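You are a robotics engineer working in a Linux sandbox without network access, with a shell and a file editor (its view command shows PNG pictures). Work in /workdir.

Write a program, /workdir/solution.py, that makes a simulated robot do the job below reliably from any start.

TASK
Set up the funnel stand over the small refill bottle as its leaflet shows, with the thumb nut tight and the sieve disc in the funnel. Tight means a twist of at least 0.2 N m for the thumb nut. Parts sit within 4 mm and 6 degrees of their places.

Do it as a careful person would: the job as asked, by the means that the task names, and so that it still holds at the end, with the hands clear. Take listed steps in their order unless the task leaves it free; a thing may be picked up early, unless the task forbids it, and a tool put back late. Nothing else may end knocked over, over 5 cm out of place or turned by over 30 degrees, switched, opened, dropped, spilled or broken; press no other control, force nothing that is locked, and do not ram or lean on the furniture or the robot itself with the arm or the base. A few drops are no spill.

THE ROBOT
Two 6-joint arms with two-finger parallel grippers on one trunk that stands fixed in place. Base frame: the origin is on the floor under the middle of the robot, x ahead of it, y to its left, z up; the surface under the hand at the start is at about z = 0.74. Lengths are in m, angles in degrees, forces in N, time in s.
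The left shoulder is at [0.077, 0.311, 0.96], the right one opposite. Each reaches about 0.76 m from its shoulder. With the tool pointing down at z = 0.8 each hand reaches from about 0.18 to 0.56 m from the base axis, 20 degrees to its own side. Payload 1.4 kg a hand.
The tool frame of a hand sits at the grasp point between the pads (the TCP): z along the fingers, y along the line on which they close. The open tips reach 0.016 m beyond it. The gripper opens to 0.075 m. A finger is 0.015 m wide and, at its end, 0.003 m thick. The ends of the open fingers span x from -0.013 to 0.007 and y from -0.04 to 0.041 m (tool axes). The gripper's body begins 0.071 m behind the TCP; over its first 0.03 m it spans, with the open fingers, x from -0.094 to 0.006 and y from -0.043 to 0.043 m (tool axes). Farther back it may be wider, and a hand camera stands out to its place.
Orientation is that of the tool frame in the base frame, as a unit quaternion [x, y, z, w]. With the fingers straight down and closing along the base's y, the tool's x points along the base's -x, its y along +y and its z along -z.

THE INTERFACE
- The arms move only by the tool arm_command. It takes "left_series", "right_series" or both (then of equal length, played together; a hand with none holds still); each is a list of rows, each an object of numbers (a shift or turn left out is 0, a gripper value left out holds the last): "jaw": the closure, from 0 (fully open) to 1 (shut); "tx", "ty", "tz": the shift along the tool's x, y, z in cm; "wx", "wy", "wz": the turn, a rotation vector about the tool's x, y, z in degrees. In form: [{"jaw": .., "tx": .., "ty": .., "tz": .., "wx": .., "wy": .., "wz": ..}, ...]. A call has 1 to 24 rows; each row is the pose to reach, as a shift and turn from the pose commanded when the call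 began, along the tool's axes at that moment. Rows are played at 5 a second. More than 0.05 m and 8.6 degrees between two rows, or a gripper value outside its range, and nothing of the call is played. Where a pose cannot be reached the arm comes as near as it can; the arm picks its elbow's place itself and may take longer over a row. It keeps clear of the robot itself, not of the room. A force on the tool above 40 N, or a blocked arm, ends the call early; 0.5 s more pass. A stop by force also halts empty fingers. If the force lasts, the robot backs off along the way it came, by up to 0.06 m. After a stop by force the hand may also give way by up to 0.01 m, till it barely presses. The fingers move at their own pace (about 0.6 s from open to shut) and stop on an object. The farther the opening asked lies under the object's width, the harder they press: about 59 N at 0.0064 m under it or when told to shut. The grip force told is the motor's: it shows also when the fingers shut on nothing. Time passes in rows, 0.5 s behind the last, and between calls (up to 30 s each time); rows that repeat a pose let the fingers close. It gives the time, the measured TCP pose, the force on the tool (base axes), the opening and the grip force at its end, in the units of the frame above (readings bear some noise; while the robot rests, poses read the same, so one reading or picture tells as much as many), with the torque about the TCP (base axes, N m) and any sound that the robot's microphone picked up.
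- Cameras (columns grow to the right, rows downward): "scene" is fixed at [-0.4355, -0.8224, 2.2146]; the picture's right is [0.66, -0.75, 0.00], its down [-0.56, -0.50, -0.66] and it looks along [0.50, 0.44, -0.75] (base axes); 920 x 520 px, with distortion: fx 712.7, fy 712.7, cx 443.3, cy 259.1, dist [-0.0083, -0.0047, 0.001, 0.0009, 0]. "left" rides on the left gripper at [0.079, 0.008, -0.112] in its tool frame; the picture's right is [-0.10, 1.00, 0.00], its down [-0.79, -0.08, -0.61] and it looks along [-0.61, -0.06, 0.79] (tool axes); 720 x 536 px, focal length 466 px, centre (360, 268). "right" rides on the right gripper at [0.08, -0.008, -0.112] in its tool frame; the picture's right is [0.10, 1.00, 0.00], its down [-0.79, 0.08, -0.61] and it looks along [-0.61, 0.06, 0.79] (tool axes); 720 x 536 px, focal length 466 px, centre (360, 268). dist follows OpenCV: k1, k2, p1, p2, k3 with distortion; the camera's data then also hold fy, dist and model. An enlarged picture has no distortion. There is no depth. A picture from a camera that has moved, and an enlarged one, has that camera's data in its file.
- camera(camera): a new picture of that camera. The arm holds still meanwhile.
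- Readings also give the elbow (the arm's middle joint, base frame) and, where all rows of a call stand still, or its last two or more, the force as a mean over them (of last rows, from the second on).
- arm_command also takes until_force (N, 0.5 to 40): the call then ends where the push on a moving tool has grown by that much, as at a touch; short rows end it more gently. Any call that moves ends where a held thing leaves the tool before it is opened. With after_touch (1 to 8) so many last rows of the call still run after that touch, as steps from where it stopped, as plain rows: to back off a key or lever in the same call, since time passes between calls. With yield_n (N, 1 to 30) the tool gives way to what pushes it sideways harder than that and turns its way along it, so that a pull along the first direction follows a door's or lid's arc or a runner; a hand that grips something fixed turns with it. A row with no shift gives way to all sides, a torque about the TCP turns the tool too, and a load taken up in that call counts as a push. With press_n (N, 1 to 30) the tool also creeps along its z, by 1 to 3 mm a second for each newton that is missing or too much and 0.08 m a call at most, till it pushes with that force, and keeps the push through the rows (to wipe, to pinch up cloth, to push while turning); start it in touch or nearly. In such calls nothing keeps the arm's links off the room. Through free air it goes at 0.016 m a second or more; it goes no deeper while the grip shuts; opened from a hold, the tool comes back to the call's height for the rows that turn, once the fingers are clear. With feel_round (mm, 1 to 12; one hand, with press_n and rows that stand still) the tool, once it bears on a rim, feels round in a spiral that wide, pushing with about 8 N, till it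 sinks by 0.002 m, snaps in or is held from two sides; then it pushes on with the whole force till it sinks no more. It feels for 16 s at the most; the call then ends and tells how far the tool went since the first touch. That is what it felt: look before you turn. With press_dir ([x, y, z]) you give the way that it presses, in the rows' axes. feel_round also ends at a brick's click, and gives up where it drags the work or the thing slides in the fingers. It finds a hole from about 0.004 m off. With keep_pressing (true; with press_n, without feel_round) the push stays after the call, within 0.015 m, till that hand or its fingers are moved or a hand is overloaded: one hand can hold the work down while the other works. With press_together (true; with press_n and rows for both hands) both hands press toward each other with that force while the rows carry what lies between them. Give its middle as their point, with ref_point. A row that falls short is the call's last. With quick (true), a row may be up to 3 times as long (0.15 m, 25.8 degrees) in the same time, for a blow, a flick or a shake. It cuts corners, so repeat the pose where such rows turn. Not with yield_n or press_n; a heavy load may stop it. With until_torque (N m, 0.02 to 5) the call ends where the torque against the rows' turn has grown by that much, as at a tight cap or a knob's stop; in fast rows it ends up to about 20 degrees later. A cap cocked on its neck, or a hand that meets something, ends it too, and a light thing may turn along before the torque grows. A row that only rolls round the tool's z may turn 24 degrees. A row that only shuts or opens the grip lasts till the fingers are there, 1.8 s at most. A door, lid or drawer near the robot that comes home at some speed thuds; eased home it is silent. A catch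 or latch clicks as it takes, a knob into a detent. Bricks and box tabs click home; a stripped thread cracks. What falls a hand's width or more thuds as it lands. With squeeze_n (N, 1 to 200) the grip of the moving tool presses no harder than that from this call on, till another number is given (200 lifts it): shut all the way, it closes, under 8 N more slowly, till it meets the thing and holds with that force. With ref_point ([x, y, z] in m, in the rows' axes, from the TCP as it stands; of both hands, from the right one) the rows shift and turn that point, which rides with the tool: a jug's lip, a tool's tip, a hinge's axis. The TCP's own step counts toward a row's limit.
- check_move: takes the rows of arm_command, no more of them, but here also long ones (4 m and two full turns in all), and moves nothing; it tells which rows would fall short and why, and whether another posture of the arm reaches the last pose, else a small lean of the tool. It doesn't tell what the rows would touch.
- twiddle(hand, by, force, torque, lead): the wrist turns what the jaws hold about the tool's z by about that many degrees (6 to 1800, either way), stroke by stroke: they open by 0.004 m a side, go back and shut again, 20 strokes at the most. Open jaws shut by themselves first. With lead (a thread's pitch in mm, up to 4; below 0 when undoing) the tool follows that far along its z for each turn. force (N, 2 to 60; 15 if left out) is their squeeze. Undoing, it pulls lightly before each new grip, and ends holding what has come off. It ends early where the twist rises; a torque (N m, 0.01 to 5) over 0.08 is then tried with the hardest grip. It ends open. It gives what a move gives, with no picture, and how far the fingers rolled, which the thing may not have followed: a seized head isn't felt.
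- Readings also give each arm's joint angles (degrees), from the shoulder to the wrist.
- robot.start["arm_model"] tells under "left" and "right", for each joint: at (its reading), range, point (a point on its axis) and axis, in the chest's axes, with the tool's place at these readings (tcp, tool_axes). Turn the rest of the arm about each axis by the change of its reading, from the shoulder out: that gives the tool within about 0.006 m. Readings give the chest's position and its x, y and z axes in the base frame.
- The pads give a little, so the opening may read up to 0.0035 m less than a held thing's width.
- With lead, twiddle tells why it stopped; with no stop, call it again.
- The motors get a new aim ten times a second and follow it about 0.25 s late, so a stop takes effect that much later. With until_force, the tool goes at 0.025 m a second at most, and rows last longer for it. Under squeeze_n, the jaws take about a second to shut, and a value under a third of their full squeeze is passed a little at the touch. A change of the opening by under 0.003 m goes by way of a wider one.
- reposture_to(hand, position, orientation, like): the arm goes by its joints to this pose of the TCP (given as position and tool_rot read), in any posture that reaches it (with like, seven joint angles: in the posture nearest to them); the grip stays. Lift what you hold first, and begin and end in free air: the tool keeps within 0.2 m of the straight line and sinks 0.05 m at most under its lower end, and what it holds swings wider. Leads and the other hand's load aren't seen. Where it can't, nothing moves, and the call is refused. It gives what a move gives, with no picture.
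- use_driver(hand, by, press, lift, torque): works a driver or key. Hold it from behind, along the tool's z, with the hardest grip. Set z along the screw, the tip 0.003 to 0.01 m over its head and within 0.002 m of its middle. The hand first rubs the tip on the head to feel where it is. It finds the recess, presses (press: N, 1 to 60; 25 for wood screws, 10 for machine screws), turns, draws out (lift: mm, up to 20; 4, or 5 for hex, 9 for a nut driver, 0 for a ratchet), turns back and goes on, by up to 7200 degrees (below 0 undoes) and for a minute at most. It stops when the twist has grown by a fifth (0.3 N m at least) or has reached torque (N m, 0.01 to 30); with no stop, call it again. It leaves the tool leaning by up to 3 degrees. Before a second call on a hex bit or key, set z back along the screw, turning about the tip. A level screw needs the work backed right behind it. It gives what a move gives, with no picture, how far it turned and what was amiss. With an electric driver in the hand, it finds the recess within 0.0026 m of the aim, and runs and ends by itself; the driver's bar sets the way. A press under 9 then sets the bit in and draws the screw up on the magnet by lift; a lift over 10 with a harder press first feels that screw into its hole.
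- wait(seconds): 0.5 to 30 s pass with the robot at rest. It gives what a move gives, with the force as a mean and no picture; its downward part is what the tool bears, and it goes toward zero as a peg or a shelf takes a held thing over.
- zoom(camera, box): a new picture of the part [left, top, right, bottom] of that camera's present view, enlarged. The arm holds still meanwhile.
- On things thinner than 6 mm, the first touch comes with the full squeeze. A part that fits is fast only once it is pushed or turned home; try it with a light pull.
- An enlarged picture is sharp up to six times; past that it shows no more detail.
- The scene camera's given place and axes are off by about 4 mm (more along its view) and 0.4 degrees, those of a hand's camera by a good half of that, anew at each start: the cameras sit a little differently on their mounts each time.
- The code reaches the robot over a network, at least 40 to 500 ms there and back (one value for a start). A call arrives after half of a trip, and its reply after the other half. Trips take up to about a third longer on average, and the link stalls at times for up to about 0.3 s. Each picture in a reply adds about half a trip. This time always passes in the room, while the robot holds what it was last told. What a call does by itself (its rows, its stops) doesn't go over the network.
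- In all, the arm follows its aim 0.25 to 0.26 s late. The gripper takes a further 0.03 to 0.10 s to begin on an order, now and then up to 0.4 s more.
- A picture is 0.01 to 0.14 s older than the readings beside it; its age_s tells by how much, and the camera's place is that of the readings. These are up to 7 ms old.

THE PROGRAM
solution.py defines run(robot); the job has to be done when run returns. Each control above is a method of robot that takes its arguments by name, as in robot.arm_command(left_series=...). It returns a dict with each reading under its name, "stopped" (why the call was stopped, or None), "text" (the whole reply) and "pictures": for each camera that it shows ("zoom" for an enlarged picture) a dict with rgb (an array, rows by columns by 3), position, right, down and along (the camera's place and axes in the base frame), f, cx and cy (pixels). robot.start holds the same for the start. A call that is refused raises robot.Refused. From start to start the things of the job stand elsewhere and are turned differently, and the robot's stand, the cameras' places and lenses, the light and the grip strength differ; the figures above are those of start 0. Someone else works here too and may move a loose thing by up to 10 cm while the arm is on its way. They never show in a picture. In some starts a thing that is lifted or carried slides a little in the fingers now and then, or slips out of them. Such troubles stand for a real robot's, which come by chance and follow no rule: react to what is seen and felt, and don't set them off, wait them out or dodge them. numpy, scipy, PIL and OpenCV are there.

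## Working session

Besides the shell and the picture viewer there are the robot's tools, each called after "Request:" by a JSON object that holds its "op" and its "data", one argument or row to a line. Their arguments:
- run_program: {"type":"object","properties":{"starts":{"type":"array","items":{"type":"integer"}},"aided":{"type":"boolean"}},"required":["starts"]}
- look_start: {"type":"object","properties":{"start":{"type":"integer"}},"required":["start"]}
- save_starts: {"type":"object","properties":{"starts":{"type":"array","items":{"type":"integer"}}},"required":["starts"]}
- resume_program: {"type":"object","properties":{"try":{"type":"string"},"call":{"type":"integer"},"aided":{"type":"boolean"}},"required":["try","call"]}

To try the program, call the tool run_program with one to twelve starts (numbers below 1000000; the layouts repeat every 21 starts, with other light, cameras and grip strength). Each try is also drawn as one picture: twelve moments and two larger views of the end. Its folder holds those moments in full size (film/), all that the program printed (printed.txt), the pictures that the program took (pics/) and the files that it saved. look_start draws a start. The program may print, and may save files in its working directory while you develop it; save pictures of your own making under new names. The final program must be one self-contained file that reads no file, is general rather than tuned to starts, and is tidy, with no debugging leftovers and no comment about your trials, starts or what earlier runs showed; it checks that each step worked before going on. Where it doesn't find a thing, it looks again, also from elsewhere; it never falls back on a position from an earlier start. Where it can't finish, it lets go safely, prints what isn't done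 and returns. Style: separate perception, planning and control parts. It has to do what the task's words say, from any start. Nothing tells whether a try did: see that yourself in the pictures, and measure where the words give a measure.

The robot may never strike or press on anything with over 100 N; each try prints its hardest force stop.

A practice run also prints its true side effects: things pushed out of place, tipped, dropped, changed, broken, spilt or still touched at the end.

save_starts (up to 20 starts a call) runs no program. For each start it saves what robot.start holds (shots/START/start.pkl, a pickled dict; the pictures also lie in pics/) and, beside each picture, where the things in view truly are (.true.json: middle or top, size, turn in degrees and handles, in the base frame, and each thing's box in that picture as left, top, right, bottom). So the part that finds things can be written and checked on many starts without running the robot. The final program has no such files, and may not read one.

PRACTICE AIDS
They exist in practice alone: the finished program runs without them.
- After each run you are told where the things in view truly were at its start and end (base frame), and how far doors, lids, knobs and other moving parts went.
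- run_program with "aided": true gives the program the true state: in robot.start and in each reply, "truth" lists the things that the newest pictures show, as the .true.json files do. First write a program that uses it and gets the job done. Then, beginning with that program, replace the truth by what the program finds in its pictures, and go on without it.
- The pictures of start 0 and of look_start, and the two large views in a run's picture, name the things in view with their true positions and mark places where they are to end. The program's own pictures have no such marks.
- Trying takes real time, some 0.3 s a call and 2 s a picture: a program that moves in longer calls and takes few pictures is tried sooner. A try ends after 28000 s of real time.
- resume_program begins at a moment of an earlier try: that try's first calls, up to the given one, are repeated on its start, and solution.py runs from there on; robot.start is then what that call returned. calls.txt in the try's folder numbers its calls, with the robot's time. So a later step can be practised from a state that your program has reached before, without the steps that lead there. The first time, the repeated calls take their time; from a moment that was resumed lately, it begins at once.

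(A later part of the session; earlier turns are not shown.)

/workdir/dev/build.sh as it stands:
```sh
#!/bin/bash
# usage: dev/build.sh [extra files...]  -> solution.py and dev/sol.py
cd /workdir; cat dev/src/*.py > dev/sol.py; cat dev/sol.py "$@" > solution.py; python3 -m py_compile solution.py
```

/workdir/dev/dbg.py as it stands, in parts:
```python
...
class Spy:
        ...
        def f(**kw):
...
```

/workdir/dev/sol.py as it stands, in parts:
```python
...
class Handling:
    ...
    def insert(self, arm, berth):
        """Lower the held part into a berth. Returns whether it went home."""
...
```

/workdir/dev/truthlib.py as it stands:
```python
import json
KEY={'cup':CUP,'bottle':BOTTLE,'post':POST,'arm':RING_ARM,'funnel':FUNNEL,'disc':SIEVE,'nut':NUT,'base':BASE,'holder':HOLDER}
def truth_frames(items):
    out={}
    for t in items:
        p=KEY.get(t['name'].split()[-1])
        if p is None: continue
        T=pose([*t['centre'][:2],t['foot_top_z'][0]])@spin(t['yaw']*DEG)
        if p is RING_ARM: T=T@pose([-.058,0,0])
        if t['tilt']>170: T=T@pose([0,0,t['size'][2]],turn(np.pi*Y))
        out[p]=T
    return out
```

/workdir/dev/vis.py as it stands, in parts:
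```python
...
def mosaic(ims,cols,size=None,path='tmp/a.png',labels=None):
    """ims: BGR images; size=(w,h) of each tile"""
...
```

```bash
cd /workdir; cat dev/src/55_transfers.py dev/src/60_control.py dev/src/65_contact.py
```

```text
# ======================================================================================
# Planning: how to take a part so that it can also be put where it belongs
# ======================================================================================

BACK_OFF = pose([0, 0, -0.06])
LEANS = np.arange(-180, 180, 7.5) * DEG
LAYOVER_COST = 1.2


@dataclass
class Transfer:
    side: str
    grip: Grip
    hold: np.ndarray        # the tool's pose in the part's frame
    start: np.ndarray       # the part's pose, turned as it is to be taken
    berth: Berth            # where it is to be left
    cost: float


def holds(part, grip):
    """Tool poses in a part's frame that put the pads, and nothing else, on a grip; and their costs."""
    rotations = np.concatenate([tool_turn(yaw * DEG, LEANS) for yaw in grip.yaws])
    tools = pose((np.array(grip.point) - grip.depth * rotations[..., 2]) * MM, rotations)
    balls = hand_balls(grip.opening * MM)
    room = ((Obstacle(part.bulk).distance(carry(tools, balls[:, :3])) - balls[:, 3]) / balls[:, 4]).min(-1)
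    return tools[room > 0], grip.cost + 3 * np.maximum(1 - room[room > 0], 0) ** 2


def handling_strain(space, part, berths, grasps):
    """The strain of each grasp on each twin of a part at each berth, with coming, going, lifting and turning."""
    frames = np.array([berth.frame for berth in berths])[:, None] @ part.twins()
    tools = frames @ grasps[:, None, None]
    lean, slant = np.arcsin(tools[..., 2, 0].clip(-1, 1)), tools[..., 2, 1]
    strain = np.where((tools[..., 2, 2] < 0.3) & (abs(slant) < 0.6), 0, np.inf)
    hovers = np.multiply.outer([[berth.hover] for berth in berths], Z)
    variants = [(1, tools), (0.6, tools @ BACK_OFF), (0.6, shifted(tools, hovers))]
    strokes = np.array([[berth.seat.stroke * DEG] for berth in berths])
    if strokes.any():
        variants += [(1, frames @ spin(sign * strokes) @ grasps[:, None, None]) for sign in (1, -1)]
    for weight, variant in variants:
        able = np.isfinite(strain)
        if able.any():
            strain[able] = np.maximum(strain[able], weight * space.strain(variant[able]))
    return strain + 0.15 * (lean / (20 * DEG) + 1) ** 2 + 8 * slant ** 2


def table_berths(part, obstacles, count=7):
    """Ways to leave a part on the table, at free spots that are spread over the part of it that is easy to reach."""
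    spots = table_grid(0.02).reshape(-1, 3)
    spots = spots[(spots[:, 0] > 0.26) & (spots[:, 0] < 0.54) & (spots[:, 1] > -0.5) & (spots[:, 1] < 0.33)]
    room = np.min([obstacle.distance(spots + height * Z) for obstacle in obstacles[1:] for height in (0.01, 0.07)], 0)
    merit = np.minimum(room - part.shape.radius, 0.08) - 0.15 * abs(spots[:, 0] - 0.38)
    berths = []
    for _ in range(count):
        spot = spots[merit.argmax()]
        if room[merit.argmax()] > part.shape.radius + 0.01:
            berths += [Berth(shifted(frame, spot * [1, 1, 0])) for rest in part.layovers for frame in part.lying(rest, 30 * DEG)]
        merit[norm(spots - spot, axis=1) < 0.11] = -1
    return berths


def plan_transfer(rig, part, start, goals, layovers, obstacles, variety):
    """The first leg of the easiest way from a berth to one of the goals, with up to two layovers; or None.

    Variety is a random cost on the holds, so that one that has failed is not chosen again and again.
    """
    berths, options, tables = [start, *goals, *layovers], [], []
    for side, grip in itertools.product(SIDES, part.grips):
        grasps, costs = holds(part, grip)
        strain = handling_strain(Space(rig, side, obstacles, grip.opening * MM), part, berths, grasps)
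        costs += np.random.default_rng(int(100 * variety)).uniform(0, variety, len(costs))
        tables.append(strain + costs[:, None, None] / 2)
        options += [(side, grip, grasp) for grasp in grasps]
    strain = np.concatenate(tables)
    least = strain.min(-1)
    onward = np.r_[np.inf, np.zeros(len(goals)), np.full(len(layovers), np.inf)]
    for _ in range(2):
        further = (least + (least + onward).min(1, keepdims=True)).min(0) + LAYOVER_COST
        onward[1:] = np.minimum(onward, further)[1:]
    totals = least[:, :1] + least + onward
    option, target = np.unravel_index(totals.argmin(), totals.shape)
    if np.isinf(totals[option, target]):
        return None
    side, grip, grasp = options[option]
    starts, ends = (berth.frame @ part.twins() for berth in (start, berths[target]))
    sweep = effort(joints_for(side, starts @ grasp)[:, None], joints_for(side, ends @ grasp))
    twin = (strain[option, 0, :, None] + strain[option, target] + 0.5 * sweep).min(1).argmin()
    return Transfer(side, grip, grasp, starts[twin], berths[target], totals[option, target])


def plan_putting(space, tool, load, berths):
    """Of these berths the easiest for a part as it is held, turned as it is to be left; None if none will do."""
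    if not berths:
        return None
    strain = handling_strain(space, load.part, berths, inv(load.frame)[None])[0]
    frames = np.array([berth.frame for berth in berths])[:, None] @ load.part.twins()
    strain += 0.5 * effort(joints_for(space.side, frames @ inv(load.frame)), joints_for(space.side, tool))
    berth, twin = np.unravel_index(strain.argmin(), strain.shape)
    return Berth(frames[berth, twin], berths[berth].seat) if np.isfinite(strain.min()) else None


def lies_over(upper, upper_frame, part, frame):
    """Whether a thing is in the way of lifting a part."""
    points = carry(frame, part_balls(part)[:, :3]) + np.multiply.outer(np.arange(0.012, 0.07, 0.01), Z)[:, None]
    return Obstacle(upper.bulk, upper_frame).distance(points).min() < 0.008


def easiest_corner(space, mouth, load):
    """The corner of a square hole over which the held post can best be leant."""
    corners = np.array([[1, 1, 0], [1, -1, 0], [-1, 1, 0], [-1, -1, 0]]) @ mouth[:3, :3].T
    frames = np.array([[tilted_in(mouth, corner, 10, 3, height) for height in (16, -2)] for corner in corners])
    outward = unit((mouth[:3, 3] - shoulder(space.side)) * [1, 1, 0])
    return corners[(space.strain(frames @ inv(load.frame)).max(1) - 0.1 * corners @ outward).argmin()]


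def stroke_ends(space, frame, load):
    """How far the held nut can be turned back and on from a pose without strain."""
    ends = []
    for sign in (1, -1):
        angles = sign * np.arange(25, 61, 5) * DEG
        easy = np.cumprod(space.strain(frame @ spin(angles) @ inv(load.frame)) < space.strain(frame @ inv(load.frame)) + 0.5)
        ends.append(angles[max(0, easy.sum() - 1)])
    return ends


def tilted_in(mouth, corner, tilt, inset, height):
    """The post's pose when it leans over a corner of its foot, with that corner inset and raised by so many mm."""
    swing = unit(np.cross(Z, corner)) * tilt * DEG
    return shifted(pivoted(mouth, mouth[:3, 3] + 0.008 * corner, swing), (height * Z - inset * corner) * MM)


def parking(place, part):
    """Berths off the stand where a part can be left: its seat in the holder, and places on the table."""
    return place.berths(part, [HOLDER_SEATS]), table_berths(part, obstacles_in(place))


def plan_move(place, part, goals, variety, *ignored):
    """The first transfer on a loose part's way to one of the goals; None if there is no way."""
    start, obstacles = place.whereabouts(part), obstacles_in(place, part, *ignored)
    transfer = plan_transfer(place.rig, part, start, goals, [], obstacles, variety)
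    if transfer is None or transfer.cost > 2 + variety / 4:
        transfer = plan_transfer(place.rig, part, start, goals, sum(parking(place, part), []), obstacles, variety)
    return transfer


def plan_step(place, part, variety):
    """The part to move next and how, for this one to come on the stand: itself, or one that is in its way."""
    frame, goals = place.loose[part], place.berths(part, [STAND_SEATS])
    others = [thing for thing in place.loose if thing.grips and thing is not part]
    blockers = [thing for thing in others if lies_over(thing, place.loose[thing], part, frame)]
    transfer = None if blockers else plan_move(place, part, goals, variety)
    if not blockers and (transfer is None or transfer.cost > 3.3 + variety):
        for thing in others:
            if min(norm(place.loose[thing][:2, 3] - end[:2, 3]) for end in (frame, goals[0].frame)) < 0.17:
                eased = plan_move(place, part, goals, variety, thing)
                if eased and (transfer is None or eased.cost < transfer.cost - 1):
                    blockers.append(thing)
    for thing in blockers:
        for berths in filter(None, parking(place, thing)):
            aside = plan_move(place, thing, berths, variety)
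            if aside:
                return thing, aside
    if transfer is None:
        raise Setback(f"there is no way to take the {part.name}")
    return part, transfer


# ======================================================================================
# Control: moving an arm to true poses
# ======================================================================================

@dataclass
class Load:
    part: Part
    grip: Grip
    frame: np.ndarray       # the part's pose in the tool's frame


class Arm:
    """One arm. Rows count from the last commanded pose, so that is tracked, as is its lead over the tool."""

    def __init__(self, robot, rig, side):
        self.robot, self.rig, self.side = robot, rig, side
        self.note(robot.start)
        self.command, self.lead = self.reading, np.zeros(6)
        self.load, self.shut = None, False

    def note(self, reply):
        side = self.side
        self.reading = read_tool(reply, side)
        self.width, self.torque = reply[side + "_grip_width"], np.array(reply[side + "_wrist_torque"])

    @property
    def tool(self):
        return self.rig.true_tool(self.side, self.reading)

    @property
    def held(self):
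        """The pose of the part in the hand."""
        return self.tool @ self.load.frame

    def commands_for(self, tools, push):
        """Commands for true poses, allowing for friction; push is a force for the held part's foot to exert."""
        joints = self.rig.joints(self.side, np.asarray(tools))
        moves = np.diff(joints, axis=0, prepend=joints_for(self.side, self.reading)[None]) / (0.15 * DEG)
        drags = list(itertools.accumulate(moves, lambda drag, move: np.clip(drag + move, -1, 1), initial=0))
        offsets = FRICTION * drags[1:]
        if push is not None:
            points, axes, reading = chain(self.side, joints)
            foot = (reading @ self.load.frame)[:, None, :3, 3]
            offsets += dot(np.cross(axes, foot - points), np.reshape(push, (-1, 1, 3))) / STIFFNESS
        return [nudged(reading, self.lead) for reading in chain(self.side, joints + offsets)[2]]

    def rows(self, commands):
        steps = (gap(inv(self.command) @ command, pose()) for command in commands)
        return [dict(zip(("tx", "ty", "tz", "wx", "wy", "wz"), np.r_[step[:3] * 100, step[3:] / DEG].tolist()))
                for step in steps]

    def send(self, commands, width=None, **options):
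        """Play up to 24 commanded poses. Returns why the arm stopped early, or None."""
        rows = self.rows(commands)
        if width is not None:
            rows[0]["jaw"], self.shut = float(np.clip(1 - width / OPEN, 0, 1)), width == 0
        try:
            reply = self.robot.arm_command(**{self.side + "_series": rows}, **options)
        except self.robot.Refused as refusal:
            raise Setback(f"the {self.side} arm refused a move ({refusal})")
        self.note(reply)
        stopped = reply["stopped"] or ("out of reach" if "out of reach" in reply["text"] else None)
        self.command = self.reading if stopped else commands[-1]
        if self.load and self.shut and (self.width < 0.4 * self.load.grip.width * MM or "left the tool" in str(stopped)):
            name, self.load = self.load.part.name, None
            raise Setback(f"the {name} is no longer in the fingers")
        return stopped

    def follow(self, tools, width=None, push=None, **options):
        """Go through true poses. Returns why the arm stopped early, or None."""
        commands, last = [], self.command
        for command in self.commands_for(tools, push):
            commands.extend(straight(last, command, 0.04, 8.4 * DEG))
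            last = command
        for first in range(0, len(commands), 24):
            stopped = self.send(commands[first:first + 24], width, **options)
            if stopped:
                return stopped
        return None

    def miss(self, goal):
        """From the tool to a goal, measured at the foot of what it holds."""
        held = self.load.frame if self.load else pose()
        return gap(goal @ held, self.tool @ held)

    def learn(self, goal, gain=0.6):
        """Add to the command's lead what the tool, in free air, is off its goal."""
        limit = np.r_[[0.025] * 3, [3 * DEG] * 3]
        self.lead = np.clip(self.lead + gain * gap(goal, self.tool), -limit, limit)

    def travel(self, tools, width=None):
        """Go through free air."""
        stopped = self.follow(tools, width)
        miss = gap(tools[-1], self.tool)
        if stopped or norm(miss[:3]) > 0.025 or norm(miss[3:]) > 4 * DEG:
            self.command, self.lead = self.reading, np.zeros(6)
            raise Setback(f"the {self.side} arm did not get through ({stopped or 'it fell short'})")
        self.learn(tools[-1])

    def line(self, goal, step=0.015):
        self.travel(straight(self.tool, goal, step))

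    def settle(self, goal, within=1.2 * MM, tries=5):
        """Work against sag and friction until the tool is at its goal."""
        for _ in range(tries):
            if norm(self.miss(goal)[:3]) < within:
                break
            self.travel([goal])

    def carry(self, frames, **options):
        """Take the held part through poses. Returns why the arm stopped early, or None."""
        return self.follow(np.asarray(frames) @ inv(self.load.frame), **options)

    def grip(self, width, squeeze=200):
        return self.send([self.command] * 3, width, squeeze_n=squeeze)


# ======================================================================================
# Control: seating a held part. The arm is soft and feels no small forces, so contact shows by position.
# ======================================================================================

TIGHT = 0.4     # N m as read; the joints' friction is in it, so it is well over what is asked for


def height_over(arm, frame):
    return gap(arm.held, frame)[2] / MM


def descend(arm, frame, heights):
    """Lower the held part to heights in mm over a pose, making up for sag on the way."""
    for height in heights:
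        arm.line(shifted(frame, height * MM * Z) @ inv(arm.load.frame), 0.006)


def sink(arm, frame, floor, slack):
    """Let the held part down to floor mm over a pose, in small circles that widen where it catches.

    Returns whether it got there, or to within slack mm of it.
    """
    catches = 0
    while catches < 5:
        height, rows = height_over(arm, frame), np.arange(1, 21 if catches else 11)
        heights = np.maximum(height - 1.5 * rows, max(floor - 1, height - (2 if catches else 15)))
        radii = (0.8 + min(1.2 * catches, 3.6) if catches else 0.6) * np.sqrt(np.sin(np.pi * rows / len(rows)).clip(0))
        offsets = np.c_[radii * np.cos(1.3 * rows), radii * np.sin(1.3 * rows), heights] * MM
        if arm.carry(shifted(frame, offsets), push=-1.0 * Z):
            return False
        left = height_over(arm, frame) - floor
        catches = catches + 1 if height - floor - left < 1 else 0
        if left < 1 or (left < slack and catches > 1):
            return True
    return False


def enter_by_corner(arm, mouth, corner):
    """Start the sharp-edged post into a square hole: low corner first, over into the hole's corner, then upright."""
    descend(arm, tilted_in(mouth, corner, 10, 3, 0), [16, 12, 8, 5, 2])
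    arm.carry([tilted_in(mouth, corner, 10, 3, height) for height in (0, -1, -2, -2, -2)],
              push=np.outer([0.2, 0.4, 0.6, 0.8, 1], -Z))
    arm.carry([tilted_in(mouth, corner, 10, inset, -2) for inset in (2, 1, 0, 0, -0.3, 0, -0.3, 0)],
              push=np.outer([0, 0, 0, 0.25, 0.5, 0.8, 0.8, 0.8], corner) - Z)
    arm.carry([tilted_in(mouth, corner, tilt, 0, 0.4 * tilt - 6) for tilt in (9, 8, 7, 6, 5, 4, 3, 2, 1, 0, 0)],
              push=0.5 * corner - 1.2 * Z)


def screw_down(arm, frame, first, last):
    """Turn the nut down in strokes between two angles about its seat. Returns whether it came tight."""
    height, angle, turned = height_over(arm, frame), gap(arm.held, frame)[5], 0

    def swing(end, step):
        angles = np.linspace(angle, end, int(abs(end - angle) / step) + 2)[1:]
        return list(shifted(frame, height * MM * Z) @ spin(angles))

    while turned < 10 * 2 * np.pi:
        stroke = swing(last, 7 * DEG)
        arm.carry(stroke + stroke[-1:] * 2, push=-1.0 * Z, until_torque=TIGHT)
        gained = angle - gap(arm.held, frame)[5]
        angle, turned, height = angle - gained, turned + max(gained, 10 * DEG), max(0, height - gained / 2 / np.pi)
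        if arm.torque[2] > TIGHT:
            return True
        arm.carry(swing(angle, 1))
        arm.grip(0.038)
        stroke = swing(first, 8 * DEG)
        arm.carry(stroke)
        arm.settle(stroke[-1] @ inv(arm.load.frame), 1.5 * MM, 3)
        arm.grip(0)
        angle = first
    return False
```

```bash
cd /workdir; cat dev/src/70_handling.py dev/src/80_job.py; cat dev/show.py
```

```text
# ======================================================================================
# Control: looking around, taking parts and putting them down
# ======================================================================================

class Handling:
    def __init__(self, robot):
        self.rig = Rig(robot.start)
        self.arms = {side: Arm(robot, self.rig, side) for side in SIDES}
        self.place = Workplace(robot, self.rig, self.arms)
        self.unexplored = UNEXPLORED

    def space(self, arm, width=None, load=True, but=()):
        partner = self.arms[other(arm.side)]
        obstacles = obstacles_in(self.place, *but) + self.unexplored + arm_obstacles(self.rig, partner.side, partner.tool)
        return Space(self.rig, arm.side, obstacles, arm.width if width is None else width, arm.load if load else None)

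    def go(self, arm, tool, width=None):
        """Take an arm through free air; the partner makes room if need be."""
        for _ in range(2):
            space = self.space(arm, max(arm.width, width or 0))
            for wanted in (0.03, 0.015, 0.006):
                route = space.route(arm.tool, tool, wanted)
                if route is not None:
                    return arm.travel(route, width)
            partner = self.arms[other(arm.side)]
            route = self.space(partner).route(partner.tool, self.resting(partner), 0.015)
            if route is not None and not partner.load:
                partner.travel(route)
        raise Setback(f"there is no free way for the {arm.side} arm")

    def resting(self, arm):
        return self.rig.links(arm.side, RESTING_JOINTS[arm.side])[2]

    def rest(self, *arms):
        for arm in arms or self.arms.values():
            if norm(gap(self.resting(arm), arm.tool)[:3]) > 0.03:
                self.go(arm, self.resting(arm))

    def looks(self, plan):
        """Views from pairs of hand and tool pose, as far as these can be reached."""
        for side, tool in plan:
            self.rest(self.arms[other(side)])
            if self.space(self.arms[side]).route(self.arms[side].tool, tool, 0.015) is not None:
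                self.go(self.arms[side], tool, 0)
                yield self.place.view(side)

    def survey(self):
        """Look over the table, correct the readings by the base, and find the things in what was seen."""
        self.rest()
        views = [self.place.view("scene")]
        plan = searching_looks([self.space(arm) for arm in self.arms.values()], None, 12)
        views += self.looks(sorted(plan[:6], key=lambda look: look[0]))
        sighted = [view for view in views if self.place.sight_base(view)]
        if not sighted and not any(self.place.sight_base(view) for view in self.looks(plan[6:])):
            raise Setback("the stand's base was not found")
        for side in reversed(SIDES):
            self.rest(self.arms[other(side)])
            plan = circling_looks(self.space(self.arms[side]), self.rig.base[:3, 3] + 0.02 * Z, 7)
            good = 0
            for view in self.looks((side, tool) for tool in plan):
                views.append(view)
                good += self.place.sight_base(view)
                if good == 4:
                    break
            if good < 2:
                raise Setback(f"the {side} camera did not show the base well")
        views = [self.place.corrected(view) for view in views]
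        for part in self.place.missing:
            self.place.find(part, views)
        self.rest()
        self.unexplored = []

    def search(self, focus):
        """Look for the missing things from above, from one place after the other."""
        self.rest()
        self.unexplored = UNEXPLORED
        try:
            views = [self.place.view("scene")]
            spaces = [self.space(arm) for arm in self.arms.values() if not arm.load]
            for view in self.looks(searching_looks(spaces, focus, 10)):
                views.append(view)
                for part in self.place.missing:
                    if not self.place.find(part, views) and len(views) > 3:
                        self.place.find(part, views[-2:], ANYHOW)
                if not self.place.missing:
                    return
        finally:
            self.unexplored = []
        raise Setback("not found: " + ", ".join(part.name for part in self.place.missing))

    def watch(self, arm, point):
        """Bring a hand's camera to where it sees what the other hand does at a point."""
        space, partner = self.space(arm), self.arms[other(arm.side)]
        for tool in watching_looks(space, arm.tool, point, partner.tool, obstacles_in(self.place))[:5]:
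            route = space.route(arm.tool, tool)
            if route is not None:
                return arm.travel(route)

    def side_views(self, arm, point):
        return [self.place.zoom(camera, point, 0.15) for camera in (other(arm.side), "scene")]

    def take(self, part, transfer):
        """Go to a part, see where it is now, grip it and lift it."""
        arm, grip, place = self.arms[transfer.side], transfer.grip, self.place
        self.rest(self.arms[other(arm.side)])
        self.go(arm, transfer.start @ transfer.hold @ BACK_OFF, grip.opening * MM)
        view = place.view(arm.side)
        place.examine(part, view)
        place.review(view, transfer.start[:3, 3], part)
        if part not in place.loose or not part.near(place.loose[part], transfer.start, 20, 12):
            raise Setback(f"the {part.name} is not where it was")
        start = place.whereabouts(part)
        frame = part.nearest(start.frame, transfer.start)
        tool = frame @ transfer.hold
        if np.isinf(self.space(arm, but=[part]).strain(np.array([tool, tool @ pose(-0.03 * Z)]))).any():
            raise Setback(f"there is no room to grip the {part.name}")
        try:
            for back in (0.045, 0.022, 0):
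                arm.line(tool @ pose(-back * Z), 0.01)
            arm.settle(tool)
            arm.grip(0, part.squeeze)
            if not -5 < arm.width / MM - grip.width < 2:
                raise Setback(f"the fingers did not close well on the {part.name}")
        except Setback:
            self.let_go(arm, grip)
            raise
        del place.loose[part]
        frame = inv(arm.tool) @ frame
        arm.load = Load(part, grip, shifted(frame, -Y * carry(frame, np.array(grip.point) * MM)[1]))
        arm.line(shifted(tool, start.hover * Z))
        place.check_load(arm)
        return arm

    def let_go(self, arm, grip):
        """Take the strain off the hand, open it and draw it back."""
        arm.load = None
        arm.follow([arm.tool])
        arm.grip(grip.opening * MM)
        arm.line(arm.tool @ BACK_OFF)

    def hover(self, arm, berths):
        """Bring the held part over the easiest of the berths and measure where it is in relation to that."""
        part = arm.load.part
        for _ in range(4):
            berth = plan_putting(self.space(arm, arm.load.grip.opening * MM, False), arm.tool, arm.load, berths)
            if berth is None:
                raise Setback(f"the {part.name} cannot be put there as it is held")
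            berths, above = [berth], shifted(berth.frame, berth.hover * Z)
            self.go(arm, above @ inv(arm.load.frame))
            arm.settle(above @ inv(arm.load.frame), 3 * MM, 2)
            point = above[:3, 3] - 0.005 * Z
            if berth.seat.receiver:
                self.watch(self.arms[other(arm.side)], point)
            view = self.place.check_load(arm)
            if berth.seat.receiver:
                frame = self.place.gauge(part, arm.held, berth.seat.receiver, [view, *self.side_views(arm, point)])[0]
                arm.load.frame = inv(arm.tool) @ frame
            if part.near(arm.held, above, 12, 6):
                return berth
        raise Setback(f"the {part.name} keeps shifting in the fingers")

    def insert(self, arm, berth):
        """Lower the held part into a berth. Returns whether it went home."""
        part, entry = arm.load.part, berth.seat.entry
        if part is POST and entry:
            mouth = shifted(berth.frame, entry * MM * Z)
            enter_by_corner(arm, mouth, easiest_corner(self.space(arm, load=False), mouth, arm.load))
        else:
            descend(arm, berth.frame, entry + np.array([14, 10, 7, 4, 2]))
        if berth.seat.stroke:
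            return sink(arm, berth.frame, 8, 3)
        return sink(arm, berth.frame, 0, np.clip(entry / 2, 2.2, 4) if entry else 8)

    def put(self, arm, berths):
        """Leave the held part in one of the berths, and see that it is there."""
        part, grip = arm.load.part, arm.load.grip
        for _ in range(3):
            berth = self.hover(arm, berths)
            if self.insert(arm, berth):
                break
            arm.follow([arm.tool])
            arm.line(shifted(berth.frame, berth.hover * Z) @ inv(arm.load.frame), 0.01)
        else:
            raise Setback(f"the {part.name} would not go into its place")
        tight = True
        if berth.seat.stroke:
            self.rest(self.arms[other(arm.side)])
            tight = screw_down(arm, berth.frame, *stroke_ends(self.space(arm, 0.04, False), berth.frame, arm.load))
        self.place.loose[part] = berth.frame
        self.let_go(arm, grip)
        view = self.place.view(arm.side)
        if berth.seat is STAND_SEATS[part]:
            self.confirm(arm, part, berth, view, tight)
        else:
            self.place.examine(part, view)

    def confirm(self, arm, part, berth, view, tight):
        """Count a part as mounted if the cameras show it in its place on the stand."""
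        point = berth.frame[:3, 3] + 0.01 * Z
        if berth.seat.stroke:
            self.watch(self.arms[other(arm.side)], point)
        frame, doubt = self.place.gauge(part, berth.frame, berth.seat.receiver, [view, *self.side_views(arm, point)], belief(3, 3))
        del self.place.loose[part]
        if np.isinf(doubt):
            raise Setback(f"the {part.name} does not show in its place")
        if not tight or not part.near(frame, berth.frame, 2.5 + doubt / MM, 9 if part is RING_ARM else 4):
            self.place.loose[part] = frame
            raise Setback(f"the {part.name} does not sit right")
        self.place.mounted.append(part)


# ======================================================================================
# The job
# ======================================================================================

MOST_MOVES = 45


class Job:
    def __init__(self, robot):
        self.handling = Handling(robot)
        self.place, self.arms = self.handling.place, self.handling.arms.values()
        self.last_place, self.setbacks = None, 0

    @property
    def undone(self):
        return [part for part in STAND_SEATS if part not in self.place.mounted]

    def park_loads(self):
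        for arm in self.arms:
            if arm.load:
                self.handling.put(arm, sum(parking(self.place, arm.load.part), []))

    def move(self):
        """Do the next thing that brings the job on."""
        if self.handling.unexplored:
            self.handling.survey()
        elif self.place.missing:
            self.handling.search(self.last_place)
        elif any(arm.load for arm in self.arms):
            self.park_loads()
        else:
            part, transfer = plan_step(self.place, self.undone[0], 0.4 * max(0, self.setbacks - 1))
            self.last_place = transfer.start[:3, 3]
            self.handling.put(self.handling.take(part, transfer), [transfer.berth])

    def do(self):
        for _ in range(MOST_MOVES):
            left = len(self.undone)
            if not left:
                return
            try:
                self.move()
            except Setback as setback:
                print(f"Setback: {setback}.")
                self.setbacks += 1
            if len(self.undone) < left:
                self.setbacks = 0

    def withdraw(self):
        for step in (self.park_loads, self.handling.rest):
            try:
                step()
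            except Setback as setback:
                print(f"Setback: {setback}.")


def run(robot):
    job = Job(robot)
    job.do()
    job.withdraw()
    if job.undone:
        print("Not in place: " + ", ".join(part.name for part in job.undone) + ".")
    else:
        print("The funnel stand is set up.")
import sys,glob;sys.path.insert(0,'/workdir/dev')
from vis import *
d=glob.glob(f'/workdir/runs/{sys.argv[1]}*')[0];fs=sorted(glob.glob(d+'/d*.jpg'))
if len(sys.argv)>2: fs=eval(f'fs[{sys.argv[2]}]') if ':' in sys.argv[2] else [fs[int(i)] for i in sys.argv[2].split(',')]
cols=2 if len(fs)<=4 else 3 if len(fs)<=9 else 4 if len(fs)<=12 else 5;w=1800//cols
mosaic([cv2.imread(f) for f in fs],cols,(min(w,800),int(min(w,800)*.7)),'/workdir/tmp/a.png');print(len(fs))
```

```bash
cd /workdir; dev/build.sh dev/dbg.py
```

```text
(no output)
```

Request:
{"op": "run_program", "data": {
  "starts": [20],
  "aided": true
}}

```text
start 20: the program ran to its end; ended at 170 s after 49 calls; force stops 0; side effects: none; picture: runs/028_start20/film.png
truly, at the start (base frame, m): drip cup middle [0.414, -0.21, 0.749], turned -23.0 degrees; small refill bottle middle [0.547, -0.246, 0.802], turned 73.0 degrees; square post middle [0.564, 0.147, 0.849], turned -82.0 degrees; ring arm middle [0.387, 0.224, 0.746], turned 54.0 degrees; small orange funnel middle [0.571, 0.326, 0.779], turned -146.0 degrees; sieve disc middle [0.236, -0.217, 0.755], turned -174.0 degrees; thumb nut middle [0.363, 0.017, 0.747], turned 9.0 degrees; funnel stand base middle [0.47, -0.05, 0.774], turned -90.0 degrees; funnel holder middle [0.556, 0.197, 0.78], turned -82.0 degrees
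truly, at the end (base frame, m): drip cup middle [0.414, -0.21, 0.749], turned -23.0 degrees; small refill bottle middle [0.547, -0.246, 0.802], turned 73.0 degrees; square post middle [0.564, 0.147, 0.849], turned -82.0 degrees; ring arm middle [0.387, 0.224, 0.746], turned 54.0 degrees; small orange funnel middle [0.571, 0.326, 0.779], turned -146.0 degrees; sieve disc middle [0.236, -0.217, 0.755], turned -174.0 degrees; thumb nut middle [0.363, 0.017, 0.747], turned 9.0 degrees
[49] Setback: there is no way to take the drip cup.
[49] Setback: there is no way to take the drip cup.
[49] Setback: there is no way to take the drip cup.
[49] Setback: there is no way to take the drip cup.
[49] Setback: there is no way to take the drip cup.
[49] Setback: there is no way to take the drip cup.
[49] Setback: there is no way to take the drip cup.
[49] Setback: there is no way to take the drip cup.
[49] Setback: there is no way to take the drip cup.
[49] Setback: there is no way to take the drip cup.
[49] Setback: there is no way to take the drip cup.
[49] Setback: there is no way to take the drip cup.
[49] Setback: there is no way to take the drip cup.
[49] Setback: there is no way to take the drip cup.
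[49] Setback: there is no way to take the drip cup.
[49] Setback: there is no way to take the drip cup.
[49] Setback: there is no way to take the drip cup.
[49] Setback: there is no way to take the drip cup.
[49] Setback: there is no way to take the drip cup.
[49] Setback: there is no way to take the drip cup.
[49] Setback: there is no way to take the drip cup.
[49] Setback: there is no way to take the drip cup.
[49] Setback: there is no way to take the drip cup.
[49] Setback: there is no way to take the drip cup.
[49] Setback: there is no way to take the drip cup.
[49] Setback: there is no way to take the drip cup.
[49] Setback: there is no way to take the drip cup.
[49] Setback: there is no way to take the drip cup.
[49] Setback: there is no way to take the drip cup.
[49] Setback: there is no way to take the drip cup.
[49] Setback: there is no way to take the drip cup.
[49] Setback: there is no way to take the drip cup.
[49] Setback: there is no way to take the drip cup.
[49] Setback: there is no way to take the drip cup.
[49] Setback: there is no way to take the drip cup.
[49] Setback: there is no way to take the drip cup.
[49] Setback: there is no way to take the drip cup.
[49] Setback: there is no way to take the drip cup.
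[49] Setback: there is no way to take the drip cup.
[49] Setback: there is no way to take the drip cup.
[49] Setback: there is no way to take the drip cup.
[49] Setback: there is no way to take the drip cup.
[49] Setback: there is no way to take the drip cup.
[49] Setback: there is no way to take the drip cup.
[49] Not in place: drip cup, bottle, post, ring arm, thumb nut, funnel, sieve disc.
calls 49 time 170 cpu 95
```

```bash
cd /workdir; head -50 runs/028_start20/log.txt; ls runs/028_start20
```

```text
[0 0s] MOVE cpu 1
[21 53s]   base scene False 0.95/1.00
[21 53s]   base left False 0.76/0.53
[21 53s]   base left True 0.76/0.64
[21 53s]   base left False 0.76/0.64
[21 53s]   base left True 0.69/0.91
[21 53s]   base right False 0.24/0.98
[21 53s]   base right False 0.71/0.45
[24 62s]   base right True 0.72/1.00
[27 71s]   base right True 0.78/0.96
[30 79s]   base right True 0.74/0.93
[34 91s]   base right True 0.76/0.94
[38 105s]   base left True 0.73/1.00
[41 113s]   base left True 0.77/0.98
[44 124s]   base left True 0.75/1.00
[47 133s]   base left True 0.73/0.93
[47 133s]   find leaflet 15 [631. -89. 741.] 61 T:[0.73, -0.084, 0.873] y-89.0 t0
[47 133s]   find holder 15 [554. 196. 742.] 0 T:[0.556, 0.197, 0.78] y-82.0 t0
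[47 133s]   find post 15 [563. 143. 756.] 0 T:[0.564, 0.147, 0.849] y-82.0 t0
[47 133s]   find bottle 15 [ 543. -249.  741.] 0 T:[0.547, -0.246, 0.802] y73.0 t0
[47 133s]   find funnel 15 [569. 327. 739.] 0 T:[0.571, 0.326, 0.779] y-146.0 t0
[47 133s]   find ring arm 15 [352. 177. 740.] 0 T:[0.387, 0.224, 0.746] y54.0 t0
[47 133s]   find thumb nut 15 [360.  16. 740.] 0 T:[0.363, 0.017, 0.747] y9.0 t0
[47 133s]   find drip cup 15 [ 411. -212.  739.] 0 T:[0.414, -0.21, 0.749] y-23.0 t0
[47 133s]   find sieve disc 15 [ 413. -211.  754.] 126 T:[0.236, -0.217, 0.755] y-174.0 t0
[49 170s] MOVE cpu 36
[49 170s] PRINT Setback: there is no way to take the drip cup.
[49 170s] MOVE cpu 37
[49 170s] PRINT Setback: there is no way to take the drip cup.
[49 170s] MOVE cpu 38
[49 170s] PRINT Setback: there is no way to take the drip cup.
[49 170s] MOVE cpu 40
[49 170s] PRINT Setback: there is no way to take the drip cup.
[49 170s] MOVE cpu 41
[49 170s] PRINT Setback: there is no way to take the drip cup.
[49 170s] MOVE cpu 43
[49 170s] PRINT Setback: there is no way to take the drip cup.
[49 170s] MOVE cpu 45
[49 170s] PRINT Setback: there is no way to take the drip cup.
[49 170s] MOVE cpu 47
[49 170s] PRINT Setback: there is no way to take the drip cup.
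[49 170s] MOVE cpu 48
[49 170s] PRINT Setback: there is no way to take the drip cup.
[49 170s] MOVE cpu 50
[49 170s] PRINT Setback: there is no way to take the drip cup.
[49 170s] MOVE cpu 52
[49 170s] PRINT Setback: there is no way to take the drip cup.
[49 170s] MOVE cpu 53
[49 170s] PRINT Setback: there is no way to take the drip cup.
[49 170s] MOVE cpu 55
calls.txt
film
film.png
job0.pkl
job49.pkl
log.txt
pics
printed.txt
solution.py
```

```bash
cd /workdir; ls runs/028_start20/pics | head -40; cat dev/vis.py; cat dev/data.py; cat tmp/t36.py; head -20 runs/028_start20/calls.txt | cut -c1-150
```

```text
000_left.json
000_left.png
000_right.json
000_right.png
000_scene.json
000_scene.png
005_scene.json
005_scene.png
009_left.json
009_left.png
013_left.json
013_left.png
017_left.json
017_left.png
020_left.json
020_left.png
024_right.json
024_right.png
028_right.json
028_right.png
032_right.json
032_right.png
036_right.json
036_right.png
040_right.json
040_right.png
046_right.json
046_right.png
052_left.json
052_left.png
056_left.json
056_left.png
060_left.json
060_left.png
064_left.json
064_left.png
import cv2,numpy as np
def mosaic(ims,cols,size=None,path='tmp/a.png',labels=None):
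    """ims: BGR images; size=(w,h) of each tile"""
    if size is None: size=ims[0].shape[1::-1]
    out=[]
    for i,im in enumerate(ims):
        s=min(size[0]/im.shape[1],size[1]/im.shape[0])
        im=cv2.resize(np.ascontiguousarray(im),(int(im.shape[1]*s),int(im.shape[0]*s)),interpolation=cv2.INTER_AREA if s<1 else cv2.INTER_LINEAR)
        t=np.zeros((size[1],size[0],3),np.uint8);t[:im.shape[0],:im.shape[1]]=im
        if labels: cv2.putText(t,str(labels[i]),(3,14),0,0.5,(0,255,255),1,cv2.LINE_AA)
        out.append(t)
    while len(out)%cols: out.append(np.zeros_like(out[0]))
    cv2.imwrite(path,np.vstack([np.hstack(out[i:i+cols]) for i in range(0,len(out),cols)]))
def sq(im):
    h,w=im.shape[:2];return im[:,w//2-h//2:w//2+h//2]
def plot(series,title='',size=(400,330),diag=False):
    """series: list of (x,y)"""
    im=np.full((size[1],size[0],3),255,np.uint8)
    xs=np.concatenate([np.asarray(s[0],float) for s in series]);ys=np.concatenate([np.asarray(s[1],float) for s in series])
    x0,x1,y0,y1=xs.min(),xs.max(),ys.min(),ys.max()
    if diag: x0=y0=min(x0,y0);x1=y1=max(x1,y1)
    P=lambda x,y:(int(45+(x-x0)/(x1-x0+1e-9)*(size[0]-55)),int(size[1]-22-(y-y0)/(y1-y0+1e-9)*(size[1]-45)))
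    for t in np.linspace(0,1,5):
        x=x0+t*(x1-x0);y=y0+t*(y1-y0)
        cv2.line(im,P(x,y0),P(x,y1),(220,220,220));cv2.line(im,P(x0,y),P(x1,y),(220,220,220))
        cv2.putText(im,f'{x:.3g}',(P(x,y0)[0]-15,size[1]-5),0,.4,(0,0,0));cv2.putText(im,f'{y:.3g}',(0,P(x0,y)[1]+4),0,.4,(0,0,0))
    if diag: cv2.line(im,P(x0,y0),P(x1,y1),(150,150,150))
    for (x,y),c in zip(series,[(200,0,0),(0,0,220),(0,150,0),(180,0,180),(0,160,200),(90,90,90)]*5):
        pts=[P(a,b) for a,b in zip(x,y)]
        for a,b in zip(pts,pts[1:]): cv2.line(im,a,b,c,1,cv2.LINE_AA)
        for a in pts: cv2.circle(im,a,2,c,-1)
        cv2.circle(im,pts[0],5,c,1)
    cv2.putText(im,title,(60,14),0,.5,(0,0,0));return im
import sys,glob,pickle,json,time
sys.path.insert(0,'/workdir/dev')
from sol import *
from vis import *
exec(open('/workdir/dev/truthlib.py').read())
np.set_printoptions(precision=2,suppress=True,linewidth=200)
U=np.array([1e3,1e3,1e3,1/DEG,1/DEG,1/DEG])
def surveys(pat='*'):
    for f in sorted(glob.glob(f'/workdir/runs/02[6-8]_start{pat}/survey.pkl'),key=lambda f:int(f.split('start')[1].split('/')[0])):
        d=pickle.load(open(f,'rb'));st=d['start'];d['n']=int(f.split('start')[1].split('/')[0])
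        rig=Rig({s:read_tool(st,s) for s in SIDES},{n:View(n,p) for n,p in st['pictures'].items()});rig.errors=d['errors'];d['rig']=rig
        vs=[]
        for cam,told,focal,centre,rgb,arms in d['views']:
            v=View(cam,dict(right=told[:3,0],down=told[:3,1],along=told[:3,2],position=told[:3,3],f=focal[0],fy=focal[1],cx=centre[0]+.5,cy=centre[1]+.5,rgb=rgb))
            v.frame=rig.true_camera(cam,told);v.screens=[(hand_shape(w),rig.true_tool(s,r)) for s,(r,w) in arms.items()];v.arms=arms;vs.append(v)
        d['vs']=vs;W=truth_frames(d['truth'].values());D=d['base']@inv(W[BASE]);d['D']=D;d['W']={p:D@T for p,T in W.items()}
        yield d
import sys;sys.path.insert(0,'/workdir/dev')
from data import *
ORDER=[BASE,LEAFLET,HOLDER,BOTTLE,FUNNEL,RING_ARM,NUT,CUP,SIEVE]
for d in surveys(sys.argv[1]):
    t=d['truth']['leaflet'];W=d['W'];W[LEAFLET]=d['D']@pose([*t['centre'][:2],TABLE])@spin((t['yaw']+90)*DEG)@pose([-.0945,0,0],turn(-61.3*DEG*Y))
    F={};o=[];t0=time.time()
    for p in ORDER:
        T=locate(p,d['vs'][:int(sys.argv[2])],[(q.shape,T) for q,T in F.items()])
        if T is None: o.append(p.name.upper()+' NONE');continue
        F[p]=T
        if p is HOLDER: F[POST]=T@pose([.05,0,.014])
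        e=gap(p.nearest(T,W[p]),W[p])*U;bad=norm(e[:3])>9 or norm(e[3:])>5
        o.append(f'{p.name.upper()} {e.round()}' if bad else f'{norm(e[:3]):.0f}/{norm(e[3:]):.0f}')
    print(d['n'],'%.0fs'%(time.time()-t0),' '.join(o))
1 2.9 s arm_command
2 8.3 s arm_command
3 10.9 s arm_command
4 11.0 s camera
5 16.7 s arm_command
6 21.4 s arm_command
7 21.4 s camera
8 26.9 s arm_command
9 28.2 s arm_command
10 28.3 s camera
11 33.7 s arm_command
12 34.7 s arm_command
13 34.8 s camera
14 39.0 s arm_command
15 39.1 s camera
16 44.3 s arm_command
17 46.3 s arm_command
18 46.4 s camera
19 51.8 s arm_command
20 52.6 s arm_command
```

```bash
cd /workdir; python3 -c "
import sys,glob;sys.path.insert(0,'dev')
from vis import *
fs=sorted(glob.glob('runs/028_start20/pics/*.png'))[3:]
mosaic([cv2.imread(f) for f in fs],4,(450,335),'tmp/a.png',[f.split('/')[-1] for f in fs])"; cat dev/truthlib.py
```

```text
import json
KEY={'cup':CUP,'bottle':BOTTLE,'post':POST,'arm':RING_ARM,'funnel':FUNNEL,'disc':SIEVE,'nut':NUT,'base':BASE,'holder':HOLDER}
def truth_frames(items):
    out={}
    for t in items:
        p=KEY.get(t['name'].split()[-1])
        if p is None: continue
        T=pose([*t['centre'][:2],t['foot_top_z'][0]])@spin(t['yaw']*DEG)
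        if p is RING_ARM: T=T@pose([-.058,0,0])
        if t['tilt']>170: T=T@pose([0,0,t['size'][2]],turn(np.pi*Y))
        out[p]=T
    return out
```

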